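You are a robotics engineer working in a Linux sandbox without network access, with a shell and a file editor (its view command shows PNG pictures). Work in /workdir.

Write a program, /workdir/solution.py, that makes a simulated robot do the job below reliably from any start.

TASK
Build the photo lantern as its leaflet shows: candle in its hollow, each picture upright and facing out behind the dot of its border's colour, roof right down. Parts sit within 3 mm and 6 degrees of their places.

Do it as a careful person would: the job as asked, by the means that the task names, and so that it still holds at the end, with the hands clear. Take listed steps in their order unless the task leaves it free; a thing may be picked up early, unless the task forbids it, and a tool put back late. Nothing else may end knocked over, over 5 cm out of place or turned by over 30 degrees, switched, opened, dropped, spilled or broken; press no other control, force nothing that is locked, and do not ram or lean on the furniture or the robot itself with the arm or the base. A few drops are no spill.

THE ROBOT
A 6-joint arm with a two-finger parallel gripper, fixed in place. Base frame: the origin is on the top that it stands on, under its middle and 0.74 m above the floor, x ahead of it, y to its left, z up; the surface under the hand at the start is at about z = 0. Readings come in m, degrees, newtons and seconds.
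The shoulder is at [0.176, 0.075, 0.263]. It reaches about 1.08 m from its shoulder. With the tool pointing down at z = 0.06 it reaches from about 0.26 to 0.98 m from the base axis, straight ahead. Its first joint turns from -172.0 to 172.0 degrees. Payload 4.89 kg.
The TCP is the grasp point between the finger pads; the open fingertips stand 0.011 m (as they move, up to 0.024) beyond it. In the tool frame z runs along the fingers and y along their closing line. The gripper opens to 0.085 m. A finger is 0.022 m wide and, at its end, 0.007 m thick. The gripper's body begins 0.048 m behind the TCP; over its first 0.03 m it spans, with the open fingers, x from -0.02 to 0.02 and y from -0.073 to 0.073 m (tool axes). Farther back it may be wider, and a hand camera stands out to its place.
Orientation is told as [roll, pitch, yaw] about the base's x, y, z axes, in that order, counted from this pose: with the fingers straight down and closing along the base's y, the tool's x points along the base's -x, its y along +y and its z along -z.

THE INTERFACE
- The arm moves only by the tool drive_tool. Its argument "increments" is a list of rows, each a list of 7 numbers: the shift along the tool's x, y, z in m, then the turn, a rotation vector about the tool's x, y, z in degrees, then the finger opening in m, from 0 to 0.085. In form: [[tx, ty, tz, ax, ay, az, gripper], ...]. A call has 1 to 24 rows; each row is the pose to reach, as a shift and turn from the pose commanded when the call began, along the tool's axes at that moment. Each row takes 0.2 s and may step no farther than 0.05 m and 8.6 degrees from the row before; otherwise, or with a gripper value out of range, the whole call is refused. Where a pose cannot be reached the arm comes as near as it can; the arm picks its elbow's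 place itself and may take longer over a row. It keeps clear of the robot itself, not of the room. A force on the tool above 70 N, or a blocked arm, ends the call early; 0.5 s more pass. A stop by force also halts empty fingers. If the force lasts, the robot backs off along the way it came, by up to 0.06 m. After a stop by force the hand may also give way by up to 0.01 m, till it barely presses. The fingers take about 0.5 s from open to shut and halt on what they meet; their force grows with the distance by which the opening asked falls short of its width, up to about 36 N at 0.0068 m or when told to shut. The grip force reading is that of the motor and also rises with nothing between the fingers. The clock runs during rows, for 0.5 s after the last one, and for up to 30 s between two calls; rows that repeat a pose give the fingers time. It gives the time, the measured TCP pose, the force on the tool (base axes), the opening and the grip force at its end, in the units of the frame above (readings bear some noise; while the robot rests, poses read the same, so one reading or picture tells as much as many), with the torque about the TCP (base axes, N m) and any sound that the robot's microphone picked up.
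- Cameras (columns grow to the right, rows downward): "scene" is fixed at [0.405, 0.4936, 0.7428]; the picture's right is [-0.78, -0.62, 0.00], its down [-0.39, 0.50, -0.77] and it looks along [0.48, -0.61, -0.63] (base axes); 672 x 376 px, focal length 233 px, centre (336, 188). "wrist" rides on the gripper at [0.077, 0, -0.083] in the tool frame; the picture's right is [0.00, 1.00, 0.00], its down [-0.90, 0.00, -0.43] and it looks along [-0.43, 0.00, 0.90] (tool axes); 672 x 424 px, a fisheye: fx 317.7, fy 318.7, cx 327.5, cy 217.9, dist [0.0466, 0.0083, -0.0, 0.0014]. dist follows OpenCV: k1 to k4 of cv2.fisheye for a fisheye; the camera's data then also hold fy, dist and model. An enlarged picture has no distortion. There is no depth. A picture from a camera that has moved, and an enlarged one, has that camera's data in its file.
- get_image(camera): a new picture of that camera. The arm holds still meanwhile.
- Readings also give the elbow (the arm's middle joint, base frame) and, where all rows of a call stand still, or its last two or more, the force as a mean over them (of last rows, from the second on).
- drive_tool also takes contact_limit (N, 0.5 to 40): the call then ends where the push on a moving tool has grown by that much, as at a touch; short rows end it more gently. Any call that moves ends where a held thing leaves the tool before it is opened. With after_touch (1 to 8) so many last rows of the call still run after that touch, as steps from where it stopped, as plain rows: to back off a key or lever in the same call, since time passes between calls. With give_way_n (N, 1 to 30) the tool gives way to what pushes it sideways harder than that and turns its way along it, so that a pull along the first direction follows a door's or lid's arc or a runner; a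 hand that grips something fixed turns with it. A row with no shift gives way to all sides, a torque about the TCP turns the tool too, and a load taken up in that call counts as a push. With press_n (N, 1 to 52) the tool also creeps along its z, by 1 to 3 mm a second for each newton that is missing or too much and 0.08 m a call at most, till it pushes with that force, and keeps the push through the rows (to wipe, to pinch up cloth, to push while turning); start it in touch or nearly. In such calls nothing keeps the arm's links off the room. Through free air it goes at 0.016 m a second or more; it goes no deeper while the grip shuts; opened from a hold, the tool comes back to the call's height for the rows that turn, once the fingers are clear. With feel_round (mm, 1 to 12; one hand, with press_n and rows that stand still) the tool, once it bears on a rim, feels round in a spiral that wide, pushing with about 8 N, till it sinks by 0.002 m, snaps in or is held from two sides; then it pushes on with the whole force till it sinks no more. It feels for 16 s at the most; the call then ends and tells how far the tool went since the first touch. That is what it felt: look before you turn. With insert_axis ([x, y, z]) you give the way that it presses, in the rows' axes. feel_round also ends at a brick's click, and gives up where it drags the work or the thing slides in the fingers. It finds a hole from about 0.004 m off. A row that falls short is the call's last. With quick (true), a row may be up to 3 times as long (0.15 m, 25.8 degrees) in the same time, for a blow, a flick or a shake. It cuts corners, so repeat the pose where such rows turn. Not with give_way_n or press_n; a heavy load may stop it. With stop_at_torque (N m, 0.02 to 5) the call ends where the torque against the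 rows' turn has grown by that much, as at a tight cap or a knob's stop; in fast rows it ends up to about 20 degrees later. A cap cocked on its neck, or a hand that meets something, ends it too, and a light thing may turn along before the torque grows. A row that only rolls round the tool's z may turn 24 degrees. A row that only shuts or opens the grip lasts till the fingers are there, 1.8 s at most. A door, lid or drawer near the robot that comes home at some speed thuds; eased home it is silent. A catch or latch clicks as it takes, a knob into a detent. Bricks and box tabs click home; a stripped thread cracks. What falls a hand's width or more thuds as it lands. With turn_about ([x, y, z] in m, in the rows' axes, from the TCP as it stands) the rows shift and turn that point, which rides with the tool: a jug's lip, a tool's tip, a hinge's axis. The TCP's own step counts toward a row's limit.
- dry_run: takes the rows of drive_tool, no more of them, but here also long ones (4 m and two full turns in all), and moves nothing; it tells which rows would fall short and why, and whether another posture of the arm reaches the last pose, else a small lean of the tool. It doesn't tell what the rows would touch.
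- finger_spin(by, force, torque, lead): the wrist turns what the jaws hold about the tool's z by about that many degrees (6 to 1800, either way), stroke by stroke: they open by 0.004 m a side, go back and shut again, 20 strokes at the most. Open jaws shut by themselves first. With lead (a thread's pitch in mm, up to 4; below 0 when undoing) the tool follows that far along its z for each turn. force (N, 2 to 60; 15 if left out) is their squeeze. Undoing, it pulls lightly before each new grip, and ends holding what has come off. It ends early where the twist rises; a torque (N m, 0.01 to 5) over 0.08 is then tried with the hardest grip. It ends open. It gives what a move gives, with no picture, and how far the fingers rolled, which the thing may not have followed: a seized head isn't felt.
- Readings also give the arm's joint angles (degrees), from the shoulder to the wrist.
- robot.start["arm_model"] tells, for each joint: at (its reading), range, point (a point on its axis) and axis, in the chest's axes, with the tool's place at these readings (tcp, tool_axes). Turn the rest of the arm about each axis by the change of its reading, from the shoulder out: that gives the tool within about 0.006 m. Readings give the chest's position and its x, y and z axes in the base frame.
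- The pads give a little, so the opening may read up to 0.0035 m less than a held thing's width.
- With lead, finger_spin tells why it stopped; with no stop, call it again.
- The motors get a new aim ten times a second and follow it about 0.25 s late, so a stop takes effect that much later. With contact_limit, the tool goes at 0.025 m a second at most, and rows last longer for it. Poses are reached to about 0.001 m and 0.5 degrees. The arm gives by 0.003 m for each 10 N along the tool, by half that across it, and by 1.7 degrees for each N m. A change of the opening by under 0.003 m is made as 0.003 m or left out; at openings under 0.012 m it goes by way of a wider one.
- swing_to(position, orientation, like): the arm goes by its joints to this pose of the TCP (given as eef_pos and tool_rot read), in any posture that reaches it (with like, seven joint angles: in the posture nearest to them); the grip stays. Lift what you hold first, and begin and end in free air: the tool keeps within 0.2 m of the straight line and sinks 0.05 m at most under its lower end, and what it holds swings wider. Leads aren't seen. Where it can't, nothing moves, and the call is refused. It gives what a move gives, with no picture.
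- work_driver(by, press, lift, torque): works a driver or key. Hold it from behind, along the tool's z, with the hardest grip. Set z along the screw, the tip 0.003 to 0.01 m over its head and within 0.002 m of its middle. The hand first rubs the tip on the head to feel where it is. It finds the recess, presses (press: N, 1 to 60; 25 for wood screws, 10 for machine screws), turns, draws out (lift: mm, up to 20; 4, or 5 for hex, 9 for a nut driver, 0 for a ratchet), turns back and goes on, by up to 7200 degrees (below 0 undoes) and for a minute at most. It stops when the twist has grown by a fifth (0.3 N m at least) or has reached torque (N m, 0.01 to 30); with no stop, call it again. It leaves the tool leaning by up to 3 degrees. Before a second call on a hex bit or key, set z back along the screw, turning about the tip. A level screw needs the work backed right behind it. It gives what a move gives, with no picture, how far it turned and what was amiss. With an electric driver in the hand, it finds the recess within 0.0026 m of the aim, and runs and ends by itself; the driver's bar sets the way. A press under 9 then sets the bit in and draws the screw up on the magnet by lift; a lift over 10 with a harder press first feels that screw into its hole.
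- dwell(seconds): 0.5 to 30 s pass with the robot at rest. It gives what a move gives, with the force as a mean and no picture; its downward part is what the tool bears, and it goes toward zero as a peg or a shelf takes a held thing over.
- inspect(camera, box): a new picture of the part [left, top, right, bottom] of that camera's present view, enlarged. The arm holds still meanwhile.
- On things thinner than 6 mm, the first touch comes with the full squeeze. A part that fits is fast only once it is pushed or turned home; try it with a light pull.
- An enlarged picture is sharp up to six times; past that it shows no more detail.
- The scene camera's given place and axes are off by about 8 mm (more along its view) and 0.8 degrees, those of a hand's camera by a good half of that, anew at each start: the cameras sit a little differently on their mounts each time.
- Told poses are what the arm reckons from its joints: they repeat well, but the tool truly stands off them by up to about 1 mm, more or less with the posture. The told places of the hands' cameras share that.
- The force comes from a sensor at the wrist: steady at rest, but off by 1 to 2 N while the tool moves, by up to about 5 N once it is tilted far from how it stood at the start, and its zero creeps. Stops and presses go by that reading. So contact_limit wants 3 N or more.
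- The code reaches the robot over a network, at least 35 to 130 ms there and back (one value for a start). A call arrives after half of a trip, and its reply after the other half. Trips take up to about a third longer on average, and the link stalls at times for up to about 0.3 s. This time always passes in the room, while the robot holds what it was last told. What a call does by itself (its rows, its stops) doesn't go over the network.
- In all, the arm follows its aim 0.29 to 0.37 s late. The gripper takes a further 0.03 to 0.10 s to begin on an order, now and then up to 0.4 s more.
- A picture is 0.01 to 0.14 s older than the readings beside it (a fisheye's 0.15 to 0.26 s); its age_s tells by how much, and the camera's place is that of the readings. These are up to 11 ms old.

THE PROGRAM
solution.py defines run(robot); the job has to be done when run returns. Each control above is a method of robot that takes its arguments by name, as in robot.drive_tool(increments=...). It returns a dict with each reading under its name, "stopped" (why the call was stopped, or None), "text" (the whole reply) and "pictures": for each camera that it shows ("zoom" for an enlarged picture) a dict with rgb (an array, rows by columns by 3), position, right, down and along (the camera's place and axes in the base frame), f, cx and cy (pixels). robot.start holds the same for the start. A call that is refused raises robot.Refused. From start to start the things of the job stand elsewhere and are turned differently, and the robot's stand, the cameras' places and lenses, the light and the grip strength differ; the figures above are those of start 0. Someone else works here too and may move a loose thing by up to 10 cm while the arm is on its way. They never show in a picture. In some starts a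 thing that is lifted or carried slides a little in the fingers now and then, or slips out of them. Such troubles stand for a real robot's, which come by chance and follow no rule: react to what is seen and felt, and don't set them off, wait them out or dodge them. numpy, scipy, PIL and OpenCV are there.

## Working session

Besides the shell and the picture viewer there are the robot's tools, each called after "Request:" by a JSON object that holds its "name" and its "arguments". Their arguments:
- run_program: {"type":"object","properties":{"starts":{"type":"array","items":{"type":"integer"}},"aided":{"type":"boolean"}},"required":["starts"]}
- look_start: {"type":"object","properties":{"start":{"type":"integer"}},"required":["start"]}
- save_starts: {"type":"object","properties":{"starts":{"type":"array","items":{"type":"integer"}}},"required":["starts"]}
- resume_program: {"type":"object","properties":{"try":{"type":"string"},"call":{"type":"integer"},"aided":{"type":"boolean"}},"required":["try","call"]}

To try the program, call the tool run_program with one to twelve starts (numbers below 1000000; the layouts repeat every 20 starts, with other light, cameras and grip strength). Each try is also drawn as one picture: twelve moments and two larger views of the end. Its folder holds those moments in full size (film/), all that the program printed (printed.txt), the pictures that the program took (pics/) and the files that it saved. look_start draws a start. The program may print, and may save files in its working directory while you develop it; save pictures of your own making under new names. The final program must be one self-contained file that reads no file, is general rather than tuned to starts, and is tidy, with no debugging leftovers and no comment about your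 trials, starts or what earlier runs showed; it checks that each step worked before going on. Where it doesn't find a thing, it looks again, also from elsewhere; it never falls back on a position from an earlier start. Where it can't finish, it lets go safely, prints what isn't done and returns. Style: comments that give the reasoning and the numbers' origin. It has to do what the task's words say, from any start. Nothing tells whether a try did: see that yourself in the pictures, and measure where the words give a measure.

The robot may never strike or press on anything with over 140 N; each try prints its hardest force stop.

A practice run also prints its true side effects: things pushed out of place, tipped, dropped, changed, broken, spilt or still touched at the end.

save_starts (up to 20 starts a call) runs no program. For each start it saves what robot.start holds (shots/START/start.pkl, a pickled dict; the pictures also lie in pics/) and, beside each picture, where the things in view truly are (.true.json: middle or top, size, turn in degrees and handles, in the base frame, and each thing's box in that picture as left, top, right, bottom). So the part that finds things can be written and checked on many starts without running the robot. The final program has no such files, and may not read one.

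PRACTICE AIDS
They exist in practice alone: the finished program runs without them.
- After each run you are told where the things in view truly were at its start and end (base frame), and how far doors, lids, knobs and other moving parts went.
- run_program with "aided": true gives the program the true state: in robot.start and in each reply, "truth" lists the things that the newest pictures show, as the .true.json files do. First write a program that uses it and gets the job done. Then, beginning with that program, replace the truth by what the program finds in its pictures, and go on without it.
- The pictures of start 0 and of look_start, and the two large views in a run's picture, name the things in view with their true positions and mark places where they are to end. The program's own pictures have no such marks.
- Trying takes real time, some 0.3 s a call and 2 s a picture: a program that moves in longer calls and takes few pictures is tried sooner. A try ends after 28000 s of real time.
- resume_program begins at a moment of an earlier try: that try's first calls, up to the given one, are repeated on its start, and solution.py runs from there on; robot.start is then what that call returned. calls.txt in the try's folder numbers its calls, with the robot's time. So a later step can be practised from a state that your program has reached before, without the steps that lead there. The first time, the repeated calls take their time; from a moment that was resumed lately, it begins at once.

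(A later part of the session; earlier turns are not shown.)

```bash
cd /workdir && cat src/80_build.py
```

```text
# ---------------------------------------------------------------------------------------------
# Building.
# ---------------------------------------------------------------------------------------------

TOUCH = 5               # N at which lowering ends; a part slides in the fingers at 16 N
MAX_LEAN = 53           # degrees; beyond it the gripper's body would come down on the mat


def with_margin(tool, margin):
    """Poses round this one that must be in reach too, to leave room for corrections."""
    inward = -0.01 * margin * tool[:2, 3] / norm(tool[:2, 3])
    return [tool @ turn(z=5 * margin), tool @ turn(z=-5 * margin), shift(*inward, -0.006 * margin) @ tool]


def approach_axes(tool, point):
    """Axes at a point, with y along the closing line and z the way up that stays between the pads."""
    T = shift(*point)
    across = np.cross(tool[:3, 1], [0, 0, 1])
    T[:3, 0], T[:3, 1] = across / norm(across), tool[:3, 1]
    T[:3, 2] = np.cross(T[:3, 0], T[:3, 1])
    return T


class Builder(Lookout):
    def __init__(self, robot):
        super().__init__(robot)
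        self.failed = []        # poses of the hand from which nothing was taken

    # ----- Choosing how to hold the hand -----

    def awkwardness(self, tool, opening, part):
        """A cost for a pose of the hand: for leaning, for a last joint far from its middle, for passing
        near other things, for holding the camera out beyond the mat, and for crowding the robot itself.
        Infinite if it would touch."""
        tilt = 180 - lean(tool)
        if tilt > MAX_LEAN:
            return np.inf
        things, surroundings = self.room(tool, opening, but=part)
        if things < 0.5 * MM or surroundings < -1 * MM:     # fingertips may graze the mat
            return np.inf
        outside = max(abs(carry(between(self.mat, tool), [0.1, 0, -0.09])[:2]) - MAT_HALF)
        plate = PLATE.distance(shift(), carry(tool, hand_shape(opening, camera=True).points))
        wrist = norm(wrist_points(tool)[0, :2])
        return (tilt / 2 + tilt ** 2 / 200 + 0.03 * abs(wrap(yaw_of(tool) - facing(tool[:2, 3])))
                + 3 * max(0, 15 - things / MM) + 0.5 * max(0, outside / MM + 10)
                + 4 * max(0, 5 - plate / MM) + 0.5 * max(0, (INNER_RADIUS - wrist) / MM))

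    def seats(self, part, grasp):
        """The poses in which the part may be let go in the lantern, by how it is turned there."""
        return {spin: shift(z=grasp.release) @ self.seat(part) @ turn(z=spin) for spin in part.seat_turns}

    def ways_to(self, goals, part, grasp):
        """(cost, key, tool's pose) for those of the part's goals where the hand has room, handiest first."""
        tools = {key: goal @ grasp.tool for key, goal in goals.items()}
        ways = [(self.awkwardness(tool, grasp.opening, part), key, tool) for key, tool in tools.items()]
        return sorted((way for way in ways if way[0] < np.inf), key=lambda way: way[0])

    def can_reach(self, tool, margin=1.0):
        return self.arm.spin_to(tool, with_margin(tool, margin)) is not None

    def choose(self, part, choices, goals=None):
        """The handiest (pose, grasp) pair that has room and reach both where the part is and at one of
        the goals, or else at its seat; with that goal's key. None if there is no such pair."""
        options = []
        for pose, grasp in choices:
            tool = pose @ grasp.tool
            cost = self.awkwardness(tool, grasp.opening, part) + grasp.cost
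            cost += sum(30 for failed in self.failed if norm(to_steps(between(failed, tool))) < 25)
            if cost < np.inf:
                ways = self.ways_to(goals or self.seats(part, grasp), part, grasp)
                options += [(cost + ways[0][0], pose, grasp, ways)] if ways else []
        options.sort(key=lambda option: option[0])
        for margin, (_, pose, grasp, ways) in itertools.product((1, 0.5, 0.2, 0), options[:24]):
            self.arm.opening = grasp.opening
            for _, key, tool in ways if self.can_reach(pose @ grasp.tool, margin) else ():
                if self.can_reach(tool, margin):
                    return pose, grasp, key
        return None

    def free_spots(self, part):
        """The three points of the mat that are farthest from everything else, but 6 cm apart."""
        points = carry(self.mat, [(x, y, MAT_Z) for x in np.arange(-0.3, 0.31, 0.02) for y in np.arange(-0.1, 0.11, 0.02)])
        taken = np.vstack([carry(pose, shape.points) for shape, pose in self.things(but=part)])[::3, :2]
        free = norm(points[:, None, :2] - taken, 2).min(1) * (abs(norm(points[:, :2], 1) - 0.55) < 0.2)
        for _ in range(3):
            spot = points[free.argmax()]
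            free[norm(points - spot, 1) < 0.06] = 0
            yield spot[:2]

    # ----- Taking -----

    def take(self, part, grasp):
        arm = self.arm
        arm.opening = grasp.opening
        self.failed.append(part.pose @ grasp.tool)      # till it has worked
        axes = approach_axes(part.pose @ grasp.tool, (part.pose @ grasp.pads)[:3, 3])
        up = axes[:3, 2]
        arm.travel(shift(*0.05 * up) @ part.pose @ grasp.tool)
        self.locate_near(part, axes)
        tool = part.pose @ grasp.tool
        arm.go(shift(*0.04 * up) @ tool)
        arm.settle(shift(*0.04 * up) @ tool)
        empty = arm.reading["force"][2]
        touched = arm.line(tool, step=0.005, contact_limit=6)
        if norm((arm.pose - tool)[:3, 3]) > 0.003:
            self.lose(part, "can't be got at")
        if not touched:
            arm.settle(tool)
        arm.fingers(0)
        error = to_steps(between(arm.pose, tool))       # the pads square it
        self.held, self.grasp = part, grasp
        self.grip = from_steps(error * [1, 0, 1, 0, 1, 0]) @ np.linalg.inv(grasp.tool)
        self.check_hold()
        arm.go(shift(*0.025 * up) @ arm.pose, step=0.006)       # straight out of its holder
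        self.check_hold()
        self.load = empty - arm.reading["force"][2]
        self.failed.pop()
        if (clear := self.clear_of_plate(arm.pose)) is not None:
            arm.go(clear, step=0.006)

    def clear_of_plate(self, tool):
        """A pose farther out from which the held part can rise past the robot's plate, if one is needed."""
        def gap(tool):
            return PLATE.distance(shift(), carry(tool @ self.grip, self.held.shape.points) * [1, 1, 0] + [0, 0, 0.08])

        outward = tool[:2, 3] / norm(tool[:2, 3])
        tools = [shift(*outward * way) @ tool for way in np.arange(0, 0.1, 0.002)]
        return None if gap(tool) > 0.012 else next((T for T in tools if gap(T) > 0.012), tools[-1])

    def set_down(self, pose):
        part, arm = self.held, self.arm
        tool = pose @ np.linalg.inv(self.grip)
        above = shift(z=0.025) @ tool
        clear = self.clear_of_plate(above)
        arm.travel(above if clear is None else clear)
        arm.go(above)
        arm.line(shift(z=-0.004) @ tool, step=0.003, contact_limit=TOUCH)
        self.let_go()
        part.last, part.pose = pose, None

    def lay_out(self, part):
        """Moves a fallen part to open mat, so that it can be taken for the lantern. Returns whether it could."""
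        side = np.sign(part.pose[2, 1])     # the same side stays up
        tilts = [90] if isinstance(part, TallPart) else [45, 90][:1 + (lean(part.pose) > 110)]
        for tilt, spot in itertools.product(tilts, self.free_spots(part)):
            poses = [shift(*spot) @ turn(z=angle) @ part.tipped(side * tilt) for angle in range(0, 360, 30)]
            if isinstance(part, TallPart):
                there = self.choose(part, [(T, grasp) for pose in poses for T, grasp in part.grasps(pose) if T is pose])
                poses = [there[0]] if there else []
            goals = dict(enumerate(shift(z=0.012) @ pose for pose in poses))
            if goals and (choice := self.choose(part, part.carries(part.pose), goals)):
                self.take(part, choice[1])
                self.set_down(poses[choice[2]])
                return True
        return False

    def drag(self, part):
        """Slides a hemmed-in part toward open mat, under a light push of the shut fingers."""
        arm, points, things = self.arm, carry(part.pose, part.shape.points), self.things(but=part)
        middle = points.mean(0)

        def hindrance(way):
            gaps = [min(shape.distance(pose, points + k * way) for shape, pose in things) for k in (0.2, 0.4, 0.7, 1)]
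            outside = max(abs(carry(np.linalg.inv(self.mat), middle + way)[:2]) - MAT_HALF + 0.05)
            return sum(max(0, 0.02 - gap) + 3 * max(0, -gap) for gap in gaps) + 2 * max(0, outside)

        way = min(ring(0.06, 0, 24), key=hindrance)
        options = []
        for height, yaw, pitch in itertools.product((0.8, 0.5, 1.2), range(0, 360, 30), (0, 20, -20)):
            spot = carry(part.pose, [0, 0, height * part.middle]) + [0, 0, part.width / 2 + 0.005]
            tool = hand_down(*spot, yaw) @ turn(y=pitch) @ shift(z=-fingertip(0))
            options.append((sum(self.awkwardness(T, 0, part) for T in (tool, shift(*way) @ tool)), tool))
        arm.opening = 0
        for cost, tool in sorted(options, key=lambda option: option[0])[:12]:
            if cost < np.inf and arm.spin_to(tool, [shift(*way) @ tool]) is not None:
                arm.travel(shift(z=0.025) @ tool)
                arm.line(shift(z=-0.015) @ tool, step=0.003, contact_limit=4)
                arm.drive([shift(*way * k / 20) @ arm.pose for k in range(1, 21)], press_n=5)
                arm.go(shift(z=0.05) @ arm.pose, step=0.015)
                part.last, part.pose = shift(*way) @ part.pose, None
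                return True
        return False

    def pick(self, part):
        if part.pose is not None and lean(part.pose) < 5 and (choice := self.choose(part, part.grasps(part.pose))):
            # Seen from straight above, a tall part's place and height can't be told apart.
            sides = [at_height(choice[0] @ choice[1].tool @ shift(y=side), TRAVEL_Z) for side in (0.11, -0.11)]
            self.arm.travel(min(sides, key=lambda tool: abs(norm(tool[:2, 3]) - 0.55)))
            self.locate_standing(part)
        for _ in range(3):
            if part.pose is None:
                self.seek(part)
            if choice := self.choose(part, part.grasps(part.pose)):
                part.pose, grasp, _ = choice
                return self.take(part, grasp)
            if lean(part.pose) < 20 or not (self.lay_out(part) or self.drag(part)):
                break
        self.lose(part, "can't be got at")

    # ----- Putting in -----

    def tool_at(self, spin, height, aside=0.0):
        """The tool's pose that has the held part so far above its place, or a share of the way from
        there toward the base's middle."""
        seat = self.seat(self.held)
        return shift(*aside * (self.base - seat)[:2, 3], height) @ seat @ turn(z=spin) @ np.linalg.inv(self.grip)

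    def height(self):
        """How far the held part is above its place."""
        return (self.arm.pose @ self.grip)[2, 3] - self.seat(self.held)[2, 3]

    def place(self, part):
        arm = self.arm
        ways = self.ways_to(self.seats(part, self.grasp), part, self.grasp)
        spin = next((spin for margin in (1, 0.2, 0) for _, spin, tool in ways if self.can_reach(tool, margin)), None)
        if spin is None:
            raise Trouble(f"the {part.name}'s place is out of reach")
        over = at_height(self.tool_at(spin, 0, 0.3), TRAVEL_Z)
        arm.travel(straightened(over))
        self.look_at_held()
        self.locate_base(self.close_up(self.base[:3, 3], 0.09), rough=True)
        if lean(over) <= 150:
            arm.go(over)
        for attempt in range(4):
            arm.go(self.tool_at(spin, part.entry + 0.014, 0.3))
            self.look_at_held()
            view = self.close_up(carry(self.base, [0, 0, part.seat[2, 3] / 2 + part.entry / 2]), 0.085)
            self.locate_base(view, rough=False)
            self.locate_posts(view, part.posts)
            arm.go(self.tool_at(spin, part.entry + 0.012), step=0.01)
            arm.go(self.tool_at(spin, part.entry + 0.004), step=0.005)
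            arm.settle(self.tool_at(spin, part.entry + 0.004), self.grip[:3, 3])
            self.lower(part)
            if self.went_in(part, feel=attempt > 0):
                return
            arm.go(shift(z=part.entry + 0.014 - self.height()) @ arm.pose, step=0.01)
        raise Trouble(f"the {part.name} doesn't go in")

    def lower(self, part):
        """Straight down till it touches: slowly at the mouth and at the bottom, since the arm
        stops 0.3 s late and then presses with 3 N for each millimetre."""
        arm, release = self.arm, self.grasp.release
        stages = [(part.entry - 0.018, 0.002), (release or 0.008, 0.005)] if part.entry > 0.03 else []
        for height, step in stages + [(-0.008, 0.002)] * (not release):
            if arm.line(shift(z=height - self.height()) @ arm.pose, step, contact_limit=TOUCH):
                break
        self.check_hold()

    def went_in(self, part, feel):
        if isinstance(part, Pane):      # 20 mm down the grooves it is in; drawn back, it would pull a post out
            return self.height() < 0.08
        if self.height() > 0.002:       # it may have slid in the fingers
            self.look_at_held()
        if self.height() > 0.002 and feel:
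            down = [float(x) for x in -self.arm.pose[2, :3]]
            self.arm.drive([self.arm.pose] * 3, press_n=8, feel_round=3, insert_axis=down)
            self.check_hold()
        return self.height() < 0.002

    def let_go(self):
        self.arm.fingers(self.grasp.opening)
        self.held = None
        self.arm.go(shift(z=0.05) @ self.arm.pose, step=0.015)

    def press_home(self, part, height):
        """Pushes a part that has stuck on its way down, with the tips of the shut fingers."""
        arm = self.arm
        tools = [self.seat(part) @ turn(z=spin) @ shift(z=part.top + fingertip(0)) @ DOWN for spin in (0, 180)]
        tool = min(tools, key=lambda tool: abs(wrap(yaw_of(tool) - facing(tool[:2, 3]))))
        arm.opening = 0
        arm.travel(shift(z=height + 0.015) @ tool)
        arm.line(shift(z=-0.002) @ tool, step=0.002, contact_limit=12)
        arm.rise()

    def strays(self, view, posts):
        """Those of the posts that neither this view nor further ones show where they stood."""
        return [post for post in self.locate_posts(view, posts) if self.measure(post)[0] is None]

    def check(self, part):
        """Whether the part is in its place, if need be after a push; if so, it counts as built."""
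        view, miss = self.measure(part)
        if view and isinstance(part, Pane):     # one that has missed a groove forces that post aside
            view.blockers.append((PANE, self.seat(part) @ shift(z=miss[2] * MM)))
            if self.strays(view, part.posts):
                return False
        if view and miss[2] > 2 and part.top:
            self.press_home(part, miss[2] * MM)
            view, miss = self.measure(part)
        if not view or norm(miss[:3]) > 3 or norm(miss[3:]) > 6:        # the task's tolerances
            return False
        part.built = part.seat
        posts = [post for post in self.parts if isinstance(post, Post) and post.built is not None]
        for post in self.strays(view, [post for post in posts if post not in part.posts]):
            post.pose, post.built = self.base @ post.seat, None     # something that fell may have knocked it out
            self.lose(post, "is no longer in its place")
        return True

    def install(self, part):
        if self.held is not part:
            if part.pose is None and self.check(part):      # it may have fallen into its place
                return
            self.pick(part)
        self.place(part)
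        part.pose, part.last = None, self.seat(part)
        self.let_go()
        if not self.check(part):
            raise Trouble(f"the {part.name} isn't in its place")

    def missing(self):
        return [part for part in self.parts if part.built is None]

    def install_next(self):
        if self.missing():
            self.install(self.missing()[0])

    def regroup(self):
        """After trouble: up and out of the way, and a fresh look at the base."""
        try:
            self.check_hold()
        except Trouble as trouble:
            print(trouble)
        if not self.held and self.arm.opening < 0.02:
            self.arm.fingers(self.grasp.opening if self.grasp else 0.03)
        self.arm.rise()
        self.find_base()

    def prepare(self):
        self.base = self.mat = None
        self.arm.rise()
        self.find_base()
        self.calibrate()
        self.find_parts()

    def park(self):
        """Leaves the hand empty and clear; a part that is still held goes back where it was taken."""
        if self.held:
            self.set_down(self.held.pose)
        self.arm.rise()


def run(robot):
    def persist(step, mend, tries):
        """Runs a step till it works, mending things before each new try. Returns whether it did."""
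        for attempt in range(tries):
            try:
                if attempt:
                    mend()
                step()
                return True
            except (Trouble, robot.Refused, ValueError) as trouble:     # the last from a fit gone astray
                print(trouble)
        return False

    builder = Builder(robot)
    if persist(builder.prepare, lambda: None, 3):
        for _ in range(2 * len(builder.parts)):     # a post that is knocked out has to go in again
            if not persist(builder.install_next, builder.regroup, 8):
                break
    persist(builder.park, builder.regroup, 2)
    missing = ", ".join(part.name for part in builder.missing())
    print(f"Not done: {missing}" if missing else "The lantern is built.")
```

```bash
cd /workdir && cat src/30_view.py src/35_paint.py
```

```text
# ---------------------------------------------------------------------------------------------
# Pictures, and fitting a shape's edges to them.
# ---------------------------------------------------------------------------------------------

class View:
    """A picture with its camera's pose, and the (shape, pose) pairs that may block the view."""

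    def __init__(self, picture, pose, blockers=(), tool=None):
        self.rgb = picture["rgb"].astype(np.float32)
        self.pose, self.eye, self.tool = pose, pose[:3, 3], tool
        self.blockers = list(blockers)
        self.focal = np.array([picture["f"], picture.get("fy", picture["f"])], float)
        self.centre = np.array([picture["cx"], picture["cy"]], float)
        self.dist = picture["dist"] if picture.get("model") == "fisheye" else None
        self.size = np.array(self.rgb.shape[1::-1])

    def project(self, points):
        v = (np.asarray(points) - self.eye) @ self.pose[:3, :3]
        if self.dist is None:
            return self.centre + self.focal * v[..., :2] / np.maximum(v[..., 2:], 1e-4)
        r = np.hypot(v[..., 0], v[..., 1]) + 1e-12
        angle = np.arctan2(r, v[..., 2])
        bent = angle * np.polyval([*self.dist[::-1], 1], angle ** 2)
        return self.centre + self.focal * v[..., :2] * (bent / r)[..., None]

    def scale(self, points):
        """Pixels for each metre across the view at these points."""
        v = (np.asarray(points) - self.eye) @ self.pose[:3, :3]
        return self.focal[0] / (np.maximum(v[..., 2], 1e-4) if self.dist is None else norm(v, -1))

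    def shows(self, points, others=(), margin=1.0 * MM):
        uv = self.project(points)
        seen = ((uv > 4) & (uv < self.size - 5)).all(-1)
        for some in np.array_split(np.flatnonzero(seen), len(points) // 2000 + 1):      # in lots, to spare memory
            for shape, pose in self.blockers + list(others):
                seen[some] &= ~shape.hides(pose, self.eye, points[some], margin)
        return seen

    def outline(self, shape, pose, others=()):
        """The shape's edge points that can be seen: their numbers, pixels and unit normals."""
        points = carry(pose, shape.points)
        uv = self.project(points)
        along = self.project(points + 1e-4 * shape.tangents @ pose[:3, :3].T) - uv
        length = norm(along, 1) + 1e-12
        seen = self.shows(points, others) & ~shape.hides(pose, self.eye, points, -0.03 * MM)
        seen &= length > 0.15e-4 * self.scale(points)       # not edges that point at the camera
        return np.flatnonzero(seen), uv[seen], (along[:, ::-1] * [1, -1] / length[:, None])[seen]


def sample(image, uv):
    """Bilinear look-up at pixel positions of any array shape."""
    flat = uv.reshape(-1, 2).astype(np.float32)
    rows = -(-len(flat) // 4096)            # remap wants a grid with sides under 32767
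    grid = np.resize(flat, (rows, min(len(flat), 4096), 2))
    got = cv2.remap(image, grid, None, cv2.INTER_LINEAR, borderMode=cv2.BORDER_REPLICATE)
    return got.reshape(-1, *image.shape[2:])[:len(flat)].reshape(uv.shape[:-1] + image.shape[2:])


EDGE_CONTRAST = 9.0     # colour step over two pixels (of 255) that stands clear of the grain


def nearest_edges(view, uv, normals, reach):
    """Offset in pixels along each normal to the best colour step, and whether there is one."""
    steps = np.arange(-np.ceil(reach) - 2, np.ceil(reach) + 2.1, 0.5)
    tangents = normals[:, ::-1] * [1, -1]
    line = uv[:, None] + normals[:, None] * steps[:, None]
    profile = np.mean([sample(view.rgb, line + k * tangents[:, None]) for k in (-2, -1, 0, 1, 2)], 0)
    change, steps = norm(profile[:, 4:] - profile[:, :-4], 2), steps[2:-2]
    left, middle, right = change[:, :-4], change[:, 2:-2], change[:, 4:]
    peak = (middle >= change[:, 1:-3]) & (middle >= change[:, 3:-1]) & (middle > EDGE_CONTRAST)
    merit = peak * np.sqrt(middle) * np.exp(-0.5 * (steps[2:-2] / reach) ** 2)
    pick = np.arange(len(uv)), merit.argmax(1)
    bend = np.minimum(left[pick] - 2 * middle[pick] + right[pick], -1e-6)
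    return steps[2:-2][pick[1]] + np.clip(0.5 * (left[pick] - right[pick]) / bend, -0.5, 0.5), peak[pick]


def nudged(guess, axes, steps):
    """The guess, moved by steps (mm and degrees) along and about the given axes."""
    return axes @ from_steps(steps) @ between(axes, guess)


def fit(view, shape, guess, spread, others=(), axes=None, reach=1.5 * MM):
    """Moves the guess till the shape's edges lie on the picture's edges.

    spread: how far the guess may be off, in mm and degrees, in its own axes or those given.
    Returns the pose and the share of the visible edge points that have an edge within a pixel,
    or within the 0.15 mm to which the shapes are right.
    """
    axes = guess if axes is None else axes
    spread = np.maximum(spread, 1e-3)
    x, share = np.zeros(6), 0.0
    for stage in 1, 0.6, 0.35, 0.2, 0.1, 0.1:
        pose = nudged(guess, axes, x)
        index, uv, normals = view.outline(shape, pose, others)
        if len(index) < 12:
            return guess, 0.0
        scale = view.scale(pose[:3, 3])
        close = max(1.0, 0.15 * MM * scale)
        pixels = max(1.5 * close, stage * reach * scale)
        offset, ok = nearest_edges(view, uv, normals, pixels)
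        share = np.mean(ok & (abs(offset) < close))
        points, goal = shape.points[index[ok]], ((uv * normals).sum(1) + offset)[ok]

        def misses(x):
            uv = view.project(carry(nudged(guess, axes, x), points))
            return ((uv * normals[ok]).sum(1) - goal) / (pixels / 4)

        for _ in range(4):      # Gauss-Newton with Cauchy weights, held by the guess's spread
            r = misses(x)
            J = np.array([misses(x + 1e-3 * e) - r for e in np.eye(6)]).T / 1e-3
            JW = J.T / (1 + r ** 2) / 4         # neighbouring points share much of their error
            x = x - np.linalg.solve(JW @ J + np.diag(spread ** -2.0), JW @ r + x / spread ** 2)
    return nudged(guess, axes, x), share


def candidates(views, shape, guesses, limits, others=(), axes=None, coarse=1.0):
    """Tries every step within the limits (mm and degrees) for how strong the views' edges are under
    the shape's. Returns the first guess and the four best poses, and how far off they may still be."""
    # Steps of `coarse` mm, or of the turn that moves the farthest point so far; a few thousand at most.
    pivot = guesses[0] if axes is None else axes
    lever = norm(carry(between(pivot, guesses[0]), shape.points) * [1, 1, limits[3] + limits[4] > 0], 1).max()
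    steps = np.repeat([1.0, np.degrees(MM / lever)], 3)
    while np.prod(2 * (limits // (steps * coarse)) + 1) > 8000:
        coarse *= 1.15
    ticks = [np.arange(-(limit // step), limit // step + 1) * step for limit, step in zip(limits, steps * coarse)]
    moves = np.stack(np.meshgrid(*ticks), -1).reshape(-1, 6)
    poses = np.array([nudged(guess, guess if axes is None else axes, moves) for guess in guesses])
    merits = np.zeros(poses.shape[:2])
    for view in views:
        width = max(1.0, 0.45 * coarse * MM * view.scale(guesses[0][:3, 3]))
        soft = cv2.GaussianBlur(view.rgb, (0, 0), 0.7 * width)
        for guess, tried, merit in zip(guesses, poses, merits):
            index, _, normals = view.outline(shape, guess, others)
            if len(index) >= 12:
                uv = view.project(carry_all(tried, shape.points[index]))
                change = norm(sample(soft, uv + width * normals) - sample(soft, uv - width * normals), -1)
                merit += (change / (change + 2 * EDGE_CONTRAST)).mean(1)
    return [guesses[0], *poses.reshape(-1, 4, 4)[np.argsort(-merits, None)[:4]]], 1.2 * coarse * MM


def match(view, shape, guesses, limits, spread, others=(), axes=None):
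    """Like fit, from as far off as the limits."""
    starts, reach = candidates([view], shape, guesses, limits, others, axes)
    return max((fit(view, shape, start, spread, others, axes, reach) for start in starts), key=lambda f: f[1])


def disagreement(view, shape, seen, pose):
    """How far the shape's points at this pose are, in the picture, from where it was seen (mm)."""
    gap = view.project(carry(pose, shape.points)) - view.project(carry(seen, shape.points))
    return gap.ravel() / view.scale(seen[:3, 3]) / MM


def triangulate(fits, shape):
    """The pose that best suits (view, pose, share) fits, each of which is vague in depth."""
    def misses(x):
        return np.concatenate([share ** 2 * disagreement(view, shape, seen, first @ from_steps(x))
                               for view, seen, share in fits])

    first = fits[0][1]
    return first @ from_steps(least_squares(misses, np.zeros(6), loss="soft_l1").x)

# ---------------------------------------------------------------------------------------------
# Finding things by their colours.
# ---------------------------------------------------------------------------------------------

# A colour is told by logarithms that shade and exposure hardly change, each relative to the mat:
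# brightness, red/green, blue/green and, as the sum of those two, pinkness. The limits lie halfway
# between the kit's colours and those of the mat and the wood, which has about (0.25, -0.35, -0.1).
ANY = (-9, 9)
PAINTS = {
    "mat": ((-0.8, 0.25), (-0.06, 0.05), (-0.05, 0.07), ANY),
    "white": ((0.1, 9), (-0.02, 0.16), (-0.2, 0.05), ANY),
    "green": (ANY, (-9, -0.12), (-9, -0.25), ANY),
    "blue": (ANY, (-9, 0.05), (0.13, 9), ANY),
    "orange": (ANY, (0.4, 9), (-9, -0.38), ANY),
    "red": (ANY, (0.48, 9), (-0.33, 9), ANY),
    "brown": ((-9, -0.85), (0.15, 0.45), (-0.42, -0.1), ANY),       # a post's shaded sides
    "lit brown": ((-9, -0.35), (0.15, 0.45), (-0.42, -0.1), (0, 9)),
    "wood": (ANY, (0.15, 0.5), (-0.7, -0.28), (-9, 0)),     # its tenons
    "teal": ((-9, -0.4), (-9, -0.2), (-0.15, 0.15), ANY),
    "yellow": ((-0.7, 9), (0.0, 0.36), (-9, -0.47), ANY),
    "plain": (ANY, (0.03, 0.24), (-0.3, -0.03), ANY),       # a pane's back
    "hole": ((-9, -0.1), (-0.1, 0.3), (-0.35, 0.15), ANY),
}
SOFTNESS = 0.06, 0.025, 0.025, 0.025        # about the grain in those figures
WHITE_TONE = np.array([0.25, 0.09, -0.08])
SIDE_COLOURS = ["green", "blue", "orange", "red"]   # the leaflet's dots, anticlockwise from +x


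def tones(rgb):
    logs = np.log(rgb + 12)         # the 12 calms the grain in the darkest parts
    return np.stack([logs.mean(-1), logs[..., 0] - logs[..., 1], logs[..., 2] - logs[..., 1]], -1)


def likeness(tone, paint):
    """From 0 to 1: how well tones, relative to the mat, suit a paint."""
    bright, red, blue = np.moveaxis(np.float32(tone), -1, 0)
    return np.prod([0.5 + 0.5 * np.tanh(np.minimum(figure - low, high - figure) / (2 * softness))
                    for figure, (low, high), softness in zip((bright, red, blue, red + blue), PAINTS[paint], SOFTNESS)], 0)


def plane(middle, radius, step, z):
    ticks = np.arange(-radius, radius + step / 2, step)
    x, y = np.meshgrid(middle[0] + ticks, middle[1] + ticks, indexing="ij")
    return np.stack([x, y, np.full_like(x, z)], -1)


def mat_tone(view, near):
    """The mat is the bluest of the large bright areas round a point on it."""
    points = plane(near, 0.2, 0.005, MAT_Z).reshape(-1, 3)
    points = points[view.shows(points)]
    if len(points) < 100:
        return None
    tone = tones(sample(view.rgb, view.project(points)))
    tone = tone[tone[:, 0] > np.quantile(tone[:, 0], 0.2)]
    blueness = tone[:, 2] - tone[:, 1]
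    return np.median(tone[blueness > np.quantile(blueness, 0.7)], 0)


def against_mat(views, near):
    """(view, tones relative to the mat) for those views that show the mat round this point."""
    mats = [mat_tone(view, near) for view in views]
    return [(view, tones(view.rgb) - mat) for view, mat in zip(views, mats) if mat is not None]


def against_white(view):
    """The same where the mat's place isn't known yet; good for small spots on white alone. Each is
    compared with what surrounds it, and doubled, since blur thins out a spot of three pixels."""
    round_it = cv2.morphologyEx(cv2.blur(view.rgb, (2, 2)), cv2.MORPH_CLOSE, np.ones((17, 17)))
    return [(view, (tones(view.rgb) - tones(round_it)) * [1, 2, 2] + WHITE_TONE)]


def ring(radius, z, count=8):
    a = np.arange(count) * 2 * np.pi / count
    return np.c_[radius * np.cos(a), radius * np.sin(a), np.full(count, z)]


def frame(half, z):
    return np.array([(half * i, half * j, z) for i in (-1, -0.5, 0, 0.5, 1) for j in (-1, -0.5, 0, 0.5, 1)
                     if max(abs(i), abs(j)) == 1])


# Marks say where a part shows which paint: (paint, weight, points in mm). A weight below 0 is for
# places just beside the part, so that a larger patch of the same colour doesn't pass for it.
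BASE_MARKS = [(colour, 0.2, [dot]) for colour, dot in zip(SIDE_COLOURS, ring(52.5, 0, 4))] + [
    ("hole", 0.2, [(40 * i, 40 * j, 0) for i, j in CORNERS]),
    ("hole", -0.3, [(a * i, b * j, 0) for i, j in CORNERS for a, b in ((52, 22), (22, 52))])]
CANDLE_MARKS = [("white", 1, ring(13, 16)), ("white", -1, ring(27, 8))]
FLAME = [(0, 0, z) for z in (22, 26, 30)]
FALLEN_CANDLE_MARKS = [("white", 0.5, ring(13, 16)), ("white", -0.4, ring(27, 8)), ("yellow", 0.8, FLAME),
                       ("yellow", -0.8, ring(11, 16))]
ROOF_MARKS = [("teal", 0.7, frame(47, 15)), ("teal", -0.7, frame(63, 8)), ("yellow", 0.3, ring(8, 65))]
POST_MARKS = [("brown", 1, [(0, 0, z) for z in range(10, 100, 16)]),
              ("brown", -1, np.vstack([ring(18, z, 4) for z in (26, 74)]))]
FALLEN_POST_MARKS = [("lit brown", 1, np.vstack([ring(4, z, 3) for z in range(8, 100, 14)])),
                     ("lit brown", -0.7, np.vstack([ring(12, z, 8) for z in (10, 50, 90)])),
                     ("wood", 0.25, [(0, 0, z) for z in (-9, -3, 103, 109)])]


def pane_marks(colour):
    """For a pane in its stand, which hides the foot."""
    border = [(x, 0, 96) for x in range(-30, 31, 10)] + [(x, 0, z) for x in (-33, 33) for z in (32, 48, 64, 80)]
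    beside = [(x, 0, z) for x in (-46, 46) for z in (64, 96)]
    return [(colour, 1, border), (colour, -0.7, beside)]


def fallen_pane_marks(colour):
    def outline(half_x, half_z):
        return [(x * half_x, 0, 49 + y * half_z) for x, y, _ in frame(1, 0)]

    return [(colour, 1, outline(31.5, 45)), (colour, -0.7, outline(41, 54))]


def squareness(view, pose, paint, others):
    """A pane's foot has its corners cut off by 2 mm. How much more paint the corners of its top
    have than those of its foot: above 0 if this pose is the right way up, below 0 if not."""
    _, front, height = between(pose, view.pose)[:3, 3] / MM
    ends = []
    for z, beyond in (97.5, height > 98), (0.5, height < 0):
        face = 1.5 * np.sign(front) * (-1 if beyond else 1)     # the one that makes the outline there
        corners = carry(pose, np.array([(x, face, z) for x in (-35.5, 35.5)]) * MM)
        ends.append(np.where(view.shows(corners, others, 0), sample(paint, view.project(corners)), 0.5).mean())
    return ends[0] - ends[1]


def slid_pane(view, guess, pads, paint):
    """A held pane is seen edge on, and only two opposite corners tell how it sits in the pads.
    Returns the pose where its colour ends at both, and a merit of 0.5 for each clear end."""
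    near = np.sign(between(guess, view.pose)[0, 3])
    out = np.arange(-5.75, 6, 0.5)      # mm along the diagonal, from inside a corner to beyond it
    points = np.vstack([np.c_[end * near * (36 + out), 0 * out, 49 - end * (49 + out)] for end in (1, -1)]) * MM
    moves = np.array([(0, 0, z, 0, a, 0) for z in np.arange(-20, 4, 0.5) for a in np.arange(-5, 5.1, 0.2)])
    poses = nudged(guess, pads, moves)
    seen = sample(paint, view.project(carry_all(poses, points)))
    merit = seen @ np.tile(-np.sign(out), 2) / len(out)
    best = np.argmax(merit - 0.01 * moves[:, 4] ** 2 - 0.0002 * moves[:, 2] ** 2)   # it slides rather than turns
    return poses[best], merit[best]


class Survey:
    """Several views laid over each other on level planes, where only real things coincide."""

    def __init__(self, views, middle, radius, step):
        self.views, self.middle, self.radius, self.step = views, middle, radius, step
        self.samples = {}

    def layer(self, paint, z):
        """How much each point of the plane at this height looks like the paint, over all views."""
        if z not in self.samples:
            points = plane(self.middle, self.radius, self.step, z)
            self.samples[z] = [(np.float16(sample(np.float32(tone), view.project(points))),
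                                view.shows(points.reshape(-1, 3)).reshape(points.shape[:2]))
                               for view, tone in self.views]
        total = sum(likeness(tone, paint) * seen for tone, seen in self.samples[z])
        return total / np.maximum(sum(seen for _, seen in self.samples[z]), min(len(self.views), 1.5))

    def search(self, marks, rest, headings, count=1, z_step=MM):
        """The best (score, pose) pairs for a part that rests so, turned to any of the headings."""
        groups = [(paint, weight / len(points), carry(rest, np.array(points) * MM)) for paint, weight, points in marks]
        spots = [(paint, weight, p[:2], round(p[2] / z_step) * z_step) for paint, weight, points in groups for p in points]
        pad = int(max(norm(xy) for _, _, xy, _ in spots) / self.step) + 2
        layers = {key: np.pad(self.layer(*key), pad) for key in {(paint, z) for paint, _, _, z in spots}}
        size = len(plane(self.middle, self.radius, self.step, 0))
        scores = np.zeros((len(headings), size, size), np.float32)
        for score, angle in zip(scores, headings):
            R = turn(z=angle)[:2, :2]
            for paint, weight, xy, z in spots:
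                i, j = pad + np.round(R @ xy / self.step).astype(int)
                score += weight * layers[paint, z][i:i + size, j:j + size]
        best, found = scores.max(0), []
        for _ in range(count):
            i, j = np.unravel_index(best.argmax(), best.shape)
            x, y = self.middle[:2] - self.radius + np.array([i, j]) * self.step
            found.append((float(best[i, j]), shift(x, y) @ turn(z=headings[scores[:, i, j].argmax()]) @ rest))
            cv2.circle(best, (int(j), int(i)), int(0.03 / self.step), -1, -1)
        return found

    def mat_pose(self):
        """The largest patch of mat: x runs along it, y toward the side with the leaflet's white."""
        mask = cv2.morphologyEx(np.uint8(self.layer("mat", MAT_Z) > 0.25), cv2.MORPH_OPEN, np.ones((3, 3)))
        labels = cv2.connectedComponents(cv2.dilate(mask, np.ones((7, 7))))[1] * mask
        patch = labels == np.bincount(labels[labels > 0], minlength=2).argmax()
        if patch.sum() * self.step ** 2 < 0.1:      # square metres, of its 0.26
            raise Trouble("the mat can't be made out")
        points = plane(self.middle, self.radius, self.step, 0)
        middle, size, angle = cv2.minAreaRect(np.float32(points[patch][:, :2]))
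        pose = shift(*middle) @ turn(z=angle + 90 * (size[1] > size[0]))
        x, y, _ = np.moveaxis(carry(np.linalg.inv(pose), points), -1, 0)
        beside = (abs(x) < 0.2) & (abs(y) > 0.2) & (abs(y) < 0.3)
        return pose @ turn(z=0 if (self.layer("white", 0.06) * np.sign(y))[beside].sum() > 0 else 180)


def without(view, tone, things):
    """The tones with known things painted over as mat, so that they don't pass for another."""
    tone = tone.astype(np.float32)
    for shape, pose in things:
        hull = cv2.convexHull(np.int32(np.clip(view.project(carry(pose, shape.points)), -9999, 9999)))
        cv2.fillConvexPoly(tone, hull, (0, 0, 0))
        cv2.polylines(tone, [hull], True, (0, 0, 0), int(4 * MM * view.scale(pose[:3, 3])) + 3)
    return view, tone


def home_in(views, marks, guess, middle):
    """Moves a pose in all six freedoms till the marks lie on their paints in every view: scatters
    poses round the best so far, ever more tightly and on ever sharper pictures."""
    random = np.random.default_rng(0)
    paints = [{paint: likeness(tone, paint) for paint, _, _ in marks} for _, tone in views]
    best = (guess @ shift(z=middle))[None]
    for size in 12, 10, 8, 6, 4, 3, 2, 1.5, 1, 0.7:     # mm and degrees
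        poses = best[random.integers(len(best), size=2500)] @ from_steps(random.normal(0, size, (2500, 6)))
        score = 0
        for (view, _), maps in zip(views, paints):
            blur = (1 + 0.4 * size) * MM * view.scale(guess[:3, 3])
            soft = {paint: cv2.GaussianBlur(image, (0, 0), blur) for paint, image in maps.items()}
            for paint, weight, points in marks:
                uv = view.project(carry_all(poses, np.array(points) * MM - [0, 0, middle]))
                score = score + weight * sample(soft[paint], uv).mean(1)
        best = poses[np.argsort(-score)[:25]]
    return best[0] @ shift(z=-middle)
```

```bash
cd /workdir && cat src/40_arm.py src/50_camera.py src/60_parts.py
```

```text
# ---------------------------------------------------------------------------------------------
# The arm.
# ---------------------------------------------------------------------------------------------

TRAVEL_Z = 0.30         # a held post, 111 mm long below the TCP, clears the 146 mm high lantern
ROW_SHIFT, ROW_TURN = 0.04, 8.0     # within the 0.05 m and 8.6 degrees allowed for a row
INNER_RADIUS = 0.28     # nearer to its own axis the arm meets itself
LATTICE = np.array([1, 1, 1, 0.5, 0.5, 0.5])    # the arm moves in whole mm and half degrees


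def yaw_of(tool):
    """The tool's yaw, taken from its closing line, which stays level when the tool leans."""
    return np.degrees(np.arctan2(-tool[0, 1], tool[1, 1]))


def straightened(tool):
    """A hand that leans far is set straight for travelling, lest its wrist swing wide."""
    return tool if lean(tool) > 150 else hand_down(*tool[:3, 3], yaw_of(tool))


def sweep(start, goal, spin, count):
    """Poses from start to goal that turn by `spin` about the vertical and keep off the robot."""
    rest = to_steps(between(turn(z=spin) @ start, goal))[3:]
    inner = min(INNER_RADIUS, norm(start[:2, 3]), norm(goal[:2, 3]))
    poses = []
    for t in np.arange(1, count + 1) / count:
        T = turn(z=spin * t) @ start @ turn(*rest * t)
        T[:3, 3] = (1 - t) * start[:3, 3] + t * goal[:3, 3]
        T[:2, 3] *= max(1, inner / norm(T[:2, 3]))
        poses.append(T)
    return poses


class Arm:
    """Moves are always reckoned from the measured pose, so that stops can't leave an offset."""

    def __init__(self, robot):
        self.robot, self.reading = robot, robot.start
        self.opening = 0.085

    @property
    def pose(self):
        T = shift(*self.reading["eef_pos"])
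        T[:3, :3] = Rotation.from_euler("xyz", self.reading["tool_rot"], degrees=True).as_matrix()
        return T @ DOWN

    @property
    def width(self):
        return self.reading["grip_width"]

    def rows(self, poses):
        rows, last = [], np.zeros(3)
        for T in poses:
            step = to_steps(between(self.pose, T))
            other = step[3:] * (1 - 360 / max(norm(step[3:]), 1e-9))    # the same turn, the long way
            last = min(step[3:], other, key=lambda v: norm(v - last)) if norm(last) > 90 else step[3:]
            rows.append([float(x) for x in (*step[:3] * MM, *last, self.opening)])
        return rows

    def drive(self, poses, **options):
        """Runs through the poses; returns why it was stopped, or None."""
        for first in range(0, len(poses), 20):      # 20 rows turn by less than half a turn
            self.reading = self.robot.drive_tool(increments=self.rows(poses[first:first + 20]), **options)
            if self.reading["stopped"]:
                return self.reading["stopped"]
        return None

    def fingers(self, opening):
        self.opening = opening
        self.drive([self.pose] * 3)

    def line(self, goal, step=ROW_SHIFT, **options):
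        start = self.pose
        way = to_steps(between(start, goal))
        count = int(max(norm(way[:3]) * MM / step, norm(way[3:]) / ROW_TURN)) + 1
        poses = [start @ from_steps(way * k / count) for k in range(1, count + 1)]
        return self.drive(poses + [goal] * ("contact_limit" not in options), **options)

    def go(self, goal, step=ROW_SHIFT):
        """A straight move through free air."""
        self.expect(goal, self.line(goal, step))

    def expect(self, goal, stopped):
        miss = to_steps(between(self.pose, goal))
        if stopped or norm(miss[:3]) > 8 or norm(miss[3:]) > 3:
            raise Trouble(f"the arm didn't get there ({stopped or 'it fell short'})")

    def settle(self, goal, point=(0, 0, 0)):
        """Takes out what is left of the way, so that a point that rides with the tool is true."""
        for _ in range(3):
            left = to_steps(between(self.pose, goal))
            spin = np.round(left[3:] / LATTICE[3:] * 0.85) * LATTICE[3:]
            aim = carry(between(self.pose, goal), point) - carry(turn(*spin), point)
            step = np.r_[np.round(aim / MM * 0.93), spin]
            if not step.any():
                return
            self.go(self.pose @ from_steps(step))

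    def reaches(self, poses):
        return not self.robot.dry_run(increments=self.rows(poses)).get("would fall short")

    def spin_to(self, goal, then=()):
        """The turn about the vertical by which the wrist gets over the goal, down to it and on
        through further poses; the short way round if the last joint allows. None if neither does."""
        high = max(TRAVEL_Z, goal[2, 3])
        start, short = at_height(self.pose, high), wrap(yaw_of(goal) - yaw_of(self.pose))
        start, over = straightened(start), at_height(goal, high)
        for spin in short, short - np.copysign(360, short):
            if self.reaches([start, *sweep(start, straightened(over), spin, 6), over, goal, *then]):
                return spin
        return None

    def rise(self, height=TRAVEL_Z):
        if self.pose[2, 3] < height - 0.01:
            self.go(at_height(self.pose, height))

    def swing(self, goal, spin):
        start = self.pose
        tilt = norm(to_steps(between(turn(z=spin) @ start, goal))[3:])
        count = int(max(norm((goal - start)[:3, 3]) / ROW_SHIFT, (abs(spin) + tilt) / ROW_TURN)) + 1
        self.expect(goal, self.drive(sweep(start, goal, spin, count) + [goal]))

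    def travel(self, goal):
        """Up, across above everything, and down to the goal."""
        spin = self.spin_to(goal)
        if spin is None:
            raise Trouble("a pose is out of reach")
        self.rise()
        over = at_height(goal, max(TRAVEL_Z, goal[2, 3]))
        if lean(self.pose) <= 150:
            self.go(straightened(self.pose))
        self.swing(straightened(over), spin)
        if lean(over) <= 150:
            self.go(over)
        if goal[2, 3] < TRAVEL_Z:
            self.go(goal)


# ---------------------------------------------------------------------------------------------
# The cameras.
# ---------------------------------------------------------------------------------------------

def told_pose(picture):
    u, _, v = np.linalg.svd(np.array([picture["right"], picture["down"], picture["along"]]).T)
    T = shift(*picture["position"])
    T[:3, :3] = u @ v           # the told axes are rounded
    return T


class Cameras:
    def __init__(self, robot, arm):
        self.robot, self.arm = robot, arm
        self.lens = robot.start["pictures"]["wrist"]
        # The wrist camera's place in the tool's axes as told: 25.5 degrees in toward the fingers.
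        self.told_mount = shift(0.077, 0, -0.0835) @ turn(y=-25.5) @ turn(z=90)
        self.mount = self.told_mount

    def wrist_view(self, picture):
        # A picture's axes are told in finer steps than tool_rot, so the tool's turn is read there.
        tool = told_pose(picture) @ np.linalg.inv(self.told_mount)
        tool[:3, 3] = self.arm.pose[:3, 3]
        return View(picture, tool @ self.mount, [(hand_shape(self.arm.width), tool)], tool)

    def wide(self):
        return self.wrist_view(self.robot.get_image(camera="wrist")["pictures"]["wrist"])

    def close_up(self, point, half):
        """An enlarged wrist picture that reaches `half` metres to either side of the point."""
        whole = View(self.lens, self.arm.pose @ self.mount)
        middle = np.clip(whole.project(point), 0, whole.size)
        pixels = max(30, half * whole.scale(point))
        box = np.clip([middle - pixels, middle + pixels], 0, whole.size).ravel()
        return self.wrist_view(self.robot.inspect(camera="wrist", box=[int(b) for b in box])["pictures"]["zoom"])

    def scene(self):
        picture = self.robot.get_image(camera="scene")["pictures"]["scene"]
        return View(picture, told_pose(picture))

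    def learn_mount(self, sightings, base):
        """Finds the camera's true place on the hand from (view, base pose fitted in it) pairs.
        Returns the base's pose, and what is left of the views' disagreement, in mm."""
        def misses(x):
            mount, truth = from_steps(x[:6]) @ self.mount, base @ from_steps(x[6:])
            return np.concatenate([disagreement(view, BASE, seen, view.pose @ between(view.tool @ mount, truth))
                                   for view, seen in sightings])

        best = least_squares(misses, np.zeros(12))
        self.mount = from_steps(best.x[:6]) @ self.mount
        return upright(base @ from_steps(best.x[6:])), np.sqrt(np.mean(best.fun ** 2))


# ---------------------------------------------------------------------------------------------
# The parts: how each is found, held and put in.
# ---------------------------------------------------------------------------------------------

QUARTERS = (0, 90, 180, 270)

# tool and pads are in the part's axes; pads is where they touch it, with y along their closing
# line. release is how far above its seat the part has to be let go, since the hand is in the way.
Grasp = namedtuple("Grasp", "tool pads width opening release cost")


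class Part:
    holder = None               # the shape of what it stands in at first
    rest = shift(z=MAT_Z)       # how it stands, but for its place and heading
    posts = ()                  # the posts that guide it in
    pitches = (0, 12, -12, 24, -24)     # how the hand may lean between the pads
    # How far it may have moved in the fingers, at most and as a rule (mm and degrees, pads' axes).
    # Flat pads fix all but a slide across or along them and a turn between them.
    held_limits, held_spread = [6, 0, 16, 0, 6, 0], [1.5, 0.5, 2, 0.4, 1.5, 0.5]
    reversible = None           # its length, if both ends have the same outline
    top = None                  # how high it is, if it may be pushed there
    check_from = 0              # where it is checked from, in multiples of its way from the base's middle

    def __init__(self, name, seat):
        self.name = name
        self.seat = seat        # its place, in the base's axes
        self.pose = None        # where it is while loose, as long as that is known
        self.last = None        # where it was when it got lost
        self.home = None        # where it stood at first
        self.built = None       # where it was last seen in the lantern, in the base's axes

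    def grasps(self, pose):
        """(pose, grasp) pairs by which it can be put in its place."""
        pads = [turn(z=spin) @ shift(z=self.grip_height) for spin in self.grip_turns]
        return [(pose, Grasp(T @ DOWN @ turn(y=pitch), T, self.width, self.opening, 0, 0))
                for T, pitch in itertools.product(pads, self.pitches)]

    def either_end(self, pose):
        """The pose, and the same end for end if the outline doesn't tell them apart."""
        return [pose, pose @ shift(z=self.reversible) @ turn(x=180)] if self.reversible else [pose]

    def tipped(self, tilt, floor=MAT_Z):
        """Its pose when it is tipped over so far and touches a floor, with its middle over the origin."""
        T = turn(x=tilt) @ shift(z=-self.middle)
        return shift(z=floor - carry(T, self.shape.points)[:, 2].min()) @ T

    def landings(self, step=8):
        """(rest, headings) for the ways in which it may have come to rest."""
        return ([(shift(z=z), self.headings) for z in self.levels]
                + [(self.tipped(*fall), range(0, 360, step)) for fall in self.falls])


class SquatPart(Part):
    """A part that drops back on its foot from a tilt of 60 degrees. When it has tipped farther, it is
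    taken by its round waist, turned to less than that and let go."""

    def carries(self, pose):
        for spin, pitch, roll in itertools.product((90, 270), self.waist_pitches, (0, 180)):
            pads = turn(z=spin) @ shift(z=self.waist)
            tool = pads @ DOWN @ turn(y=-pitch) @ shift(z=0.009 - fingertip(self.waist_width)) @ turn(z=roll)
            yield pose, Grasp(tool, pads, self.waist_width, self.opening, 0, 0)


class Candle(SquatPart):
    shape, marks, fallen_marks, headings = CANDLE, CANDLE_MARKS, FALLEN_CANDLE_MARKS, [0]
    middle, size = 0.012, 0.035     # for aiming close-ups: a height on it, and their half width
    width, opening = 0.038, 0.056
    grip_height = 0.030         # leaves the fingertips 8 mm up, clear of the 6 mm deep hollow's rim
    grip_turns = seat_turns = range(0, 360, 30)
    entry = HOLLOW_DEPTH        # how far above its seat it first meets the lantern
    loose_spread = [2, 2, 0.7, 0.1, 0.1, 0]
    levels = MAT_Z, BASE_TOP, BASE_TOP - HOLLOW_DEPTH       # what it may land on, on its foot
    falls = list(itertools.product((90, 136), levels))      # (tilt, floor): on its rim, or on rim and flame
    reversible = 0.0155
    waist, waist_width, waist_pitches = 0.008, 0.038, range(45, 136, 15)

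    def telltale(self, pose):
        """The paint and points that tell it from a like outline, such as the empty hollow's."""
        return ("plain", ring(13, 0)) if 110 < lean(pose) < 160 else ("yellow", FLAME)     # unless it is underneath


class Roof(SquatPart):
    shape, marks, fallen_marks, headings = ROOF, ROOF_MARKS, ROOF_MARKS, range(0, 90, 5)
    middle, size = 0.03, 0.075
    width, opening = 0.032, 0.054
    grip_height, top = 0.062, 0.067
    grip_turns = seat_turns = QUARTERS
    entry = TENON
    loose_spread = [2, 2, 0.7, 0.1, 0.1, 1]
    held_limits, held_spread = [4, 0, 16, 0, 8, 10], [1.5, 0.5, 2, 1.5, 2, 3]    # its round knob can spin
    levels = MAT_Z, 0.03, BASE_TOP + POST_BODY + TENON
    falls = [(tilt, MAT_Z) for tilt in (25, 60, 90, 127)]       # propped up, on an edge, on edge and knob
    waist, waist_width, waist_pitches = 0.048, 0.030, (75, 90)      # the knob's neck, or just its lip

    def __init__(self, posts):
        super().__init__("roof", shift(z=POST_BODY))
        self.posts = posts

    def telltale(self, pose):
        return "teal", frame(47, 15)


class TallPart(Part):
    """A part that topples when it falls. It is then pinched by its sides with the hand leaning
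    about halfway over, and stood up by leaning the hand as far the other way."""

    falls = [(90, BASE_TOP)] + [(tilt, MAT_Z) for tilt in (90, 76, 56, 32)]

    def pinches(self, heights, pitches, rolls=(0,)):
        """pitch is the tool's angle to the part; depth, how far past its middle the pads reach.
        Without a roll, the camera is on the side of the part's foot."""
        width, opening = self.pinch_width, self.pinch_width + 0.01
        for spin, height, pitch, depth, roll in itertools.product(self.pinch_turns, heights, pitches, self.depths, rolls):
            pads = turn(z=spin) @ shift(z=height)
            corner = shift(x=0.011 * np.sign(90 - pitch), z=-fingertip(width))      # the pads' lowest
            tool = pads @ shift(x=depth) @ DOWN @ turn(y=-pitch) @ corner @ turn(z=roll)
            cost = (max(self.depths) - depth + 0.2 * abs(height - heights[0])) / MM
            yield Grasp(tool, pads, width, opening, self.release(height), cost)

    def grasps(self, pose):
        found = super().grasps(pose)
        if lean(pose) > 20:
            found += itertools.product(self.either_end(pose), self.pinches(self.pinch_heights, (30, 38, 45, 52)))
        return found

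    def carries(self, pose):
        """(pose, grasp) pairs that only serve to lay it down somewhere else."""
        heights = (0.05, 0.037, 0.062, 0.025, 0.074, 0.012, 0.086)
        return itertools.product([pose], self.pinches(heights, range(45, 136, 15), (0, 180)))


class Post(TallPart):
    shape, marks, headings, holder, rest = POST, POST_MARKS, [0], RACK, shift(z=RACK_TOP)
    middle, size = 0.06, 0.045
    width, opening = 0.014, 0.036
    grip_height, top = POST_BODY, POST_BODY + TENON
    grip_turns = seat_turns = QUARTERS
    entry = TENON
    loose_spread = [2, 2, 0.7, 0.5, 0.5, 3]
    levels, fallen_marks, reversible = (RACK_TOP, BASE_TOP), FALLEN_POST_MARKS, POST_BODY
    pinch_width, pinch_turns, pinch_heights = 0.014, QUARTERS, (0.08, 0.068, 0.09)
    depths = 0.011, 0.0055, 0.003       # it is 7 mm from its middle to what it lies on

    def telltale(self, pose):
        return "lit brown", [(5.5 * i, 5.5 * j, z) for i, j in CORNERS for z in (20, 50, 80)]

    def release(self, height):
        return 0


class Pane(TallPart):
    shape, headings, holder = PANE, range(0, 180, 5), STAND
    middle, size = 0.06, 0.055
    width, opening = 0.003, 0.028
    grip_height = top = PANE_HEIGHT
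    grip_turns, seat_turns = (0, 180), (0,)
    pitches = (0, 12, -12, -24)     # at +24 the camera would no longer see its lower corner
    entry = POST_BODY + TENON
    check_from = 3              # from in front, since edge on its height wouldn't show
    loose_spread = [2, 1, 0.5, 1.5, 0.1, 1]     # it leans by about 2 degrees in its stand
    levels = MAT_Z, BASE_TOP
    pinch_width, pinch_turns, pinch_heights = 0.072, (90, 270), (0.078, 0.088, 0.066)
    depths = 0.01, 0.005, 0.002     # at the least, the tips come down on what it lies on

    def __init__(self, colour, posts):
        side = turn(z=90 * SIDE_COLOURS.index(colour) - 90) @ shift(y=PITCH)
        super().__init__(f"{colour} pane", side)
        self.colour, self.marks, self.fallen_marks = colour, pane_marks(colour), fallen_pane_marks(colour)
        self.posts = [post for post in posts if norm((post.seat - side)[:3, 3]) < 1.5 * PITCH]

    def telltale(self, pose):
        return self.colour, [(x, 0, 95) for x in range(-24, 25, 8)]

    def release(self, height):
        """Pads on its sides reach up to 18 mm below where they hold it, and must stay above the posts."""
        return self.entry + 0.004 - (height - 0.018)


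def leaflet():
    """The parts in the order of the leaflet's steps 2 to 8."""
    posts = [Post(f"post {n + 1}", shift(i * PITCH, j * PITCH)) for n, (i, j) in enumerate(CORNERS)]
    panes = [Pane(colour, posts) for colour in ("blue", "orange", "green", "red")]
    return [Candle("candle", shift(z=-HOLLOW_DEPTH)), *posts, *panes, Roof(posts)]
```

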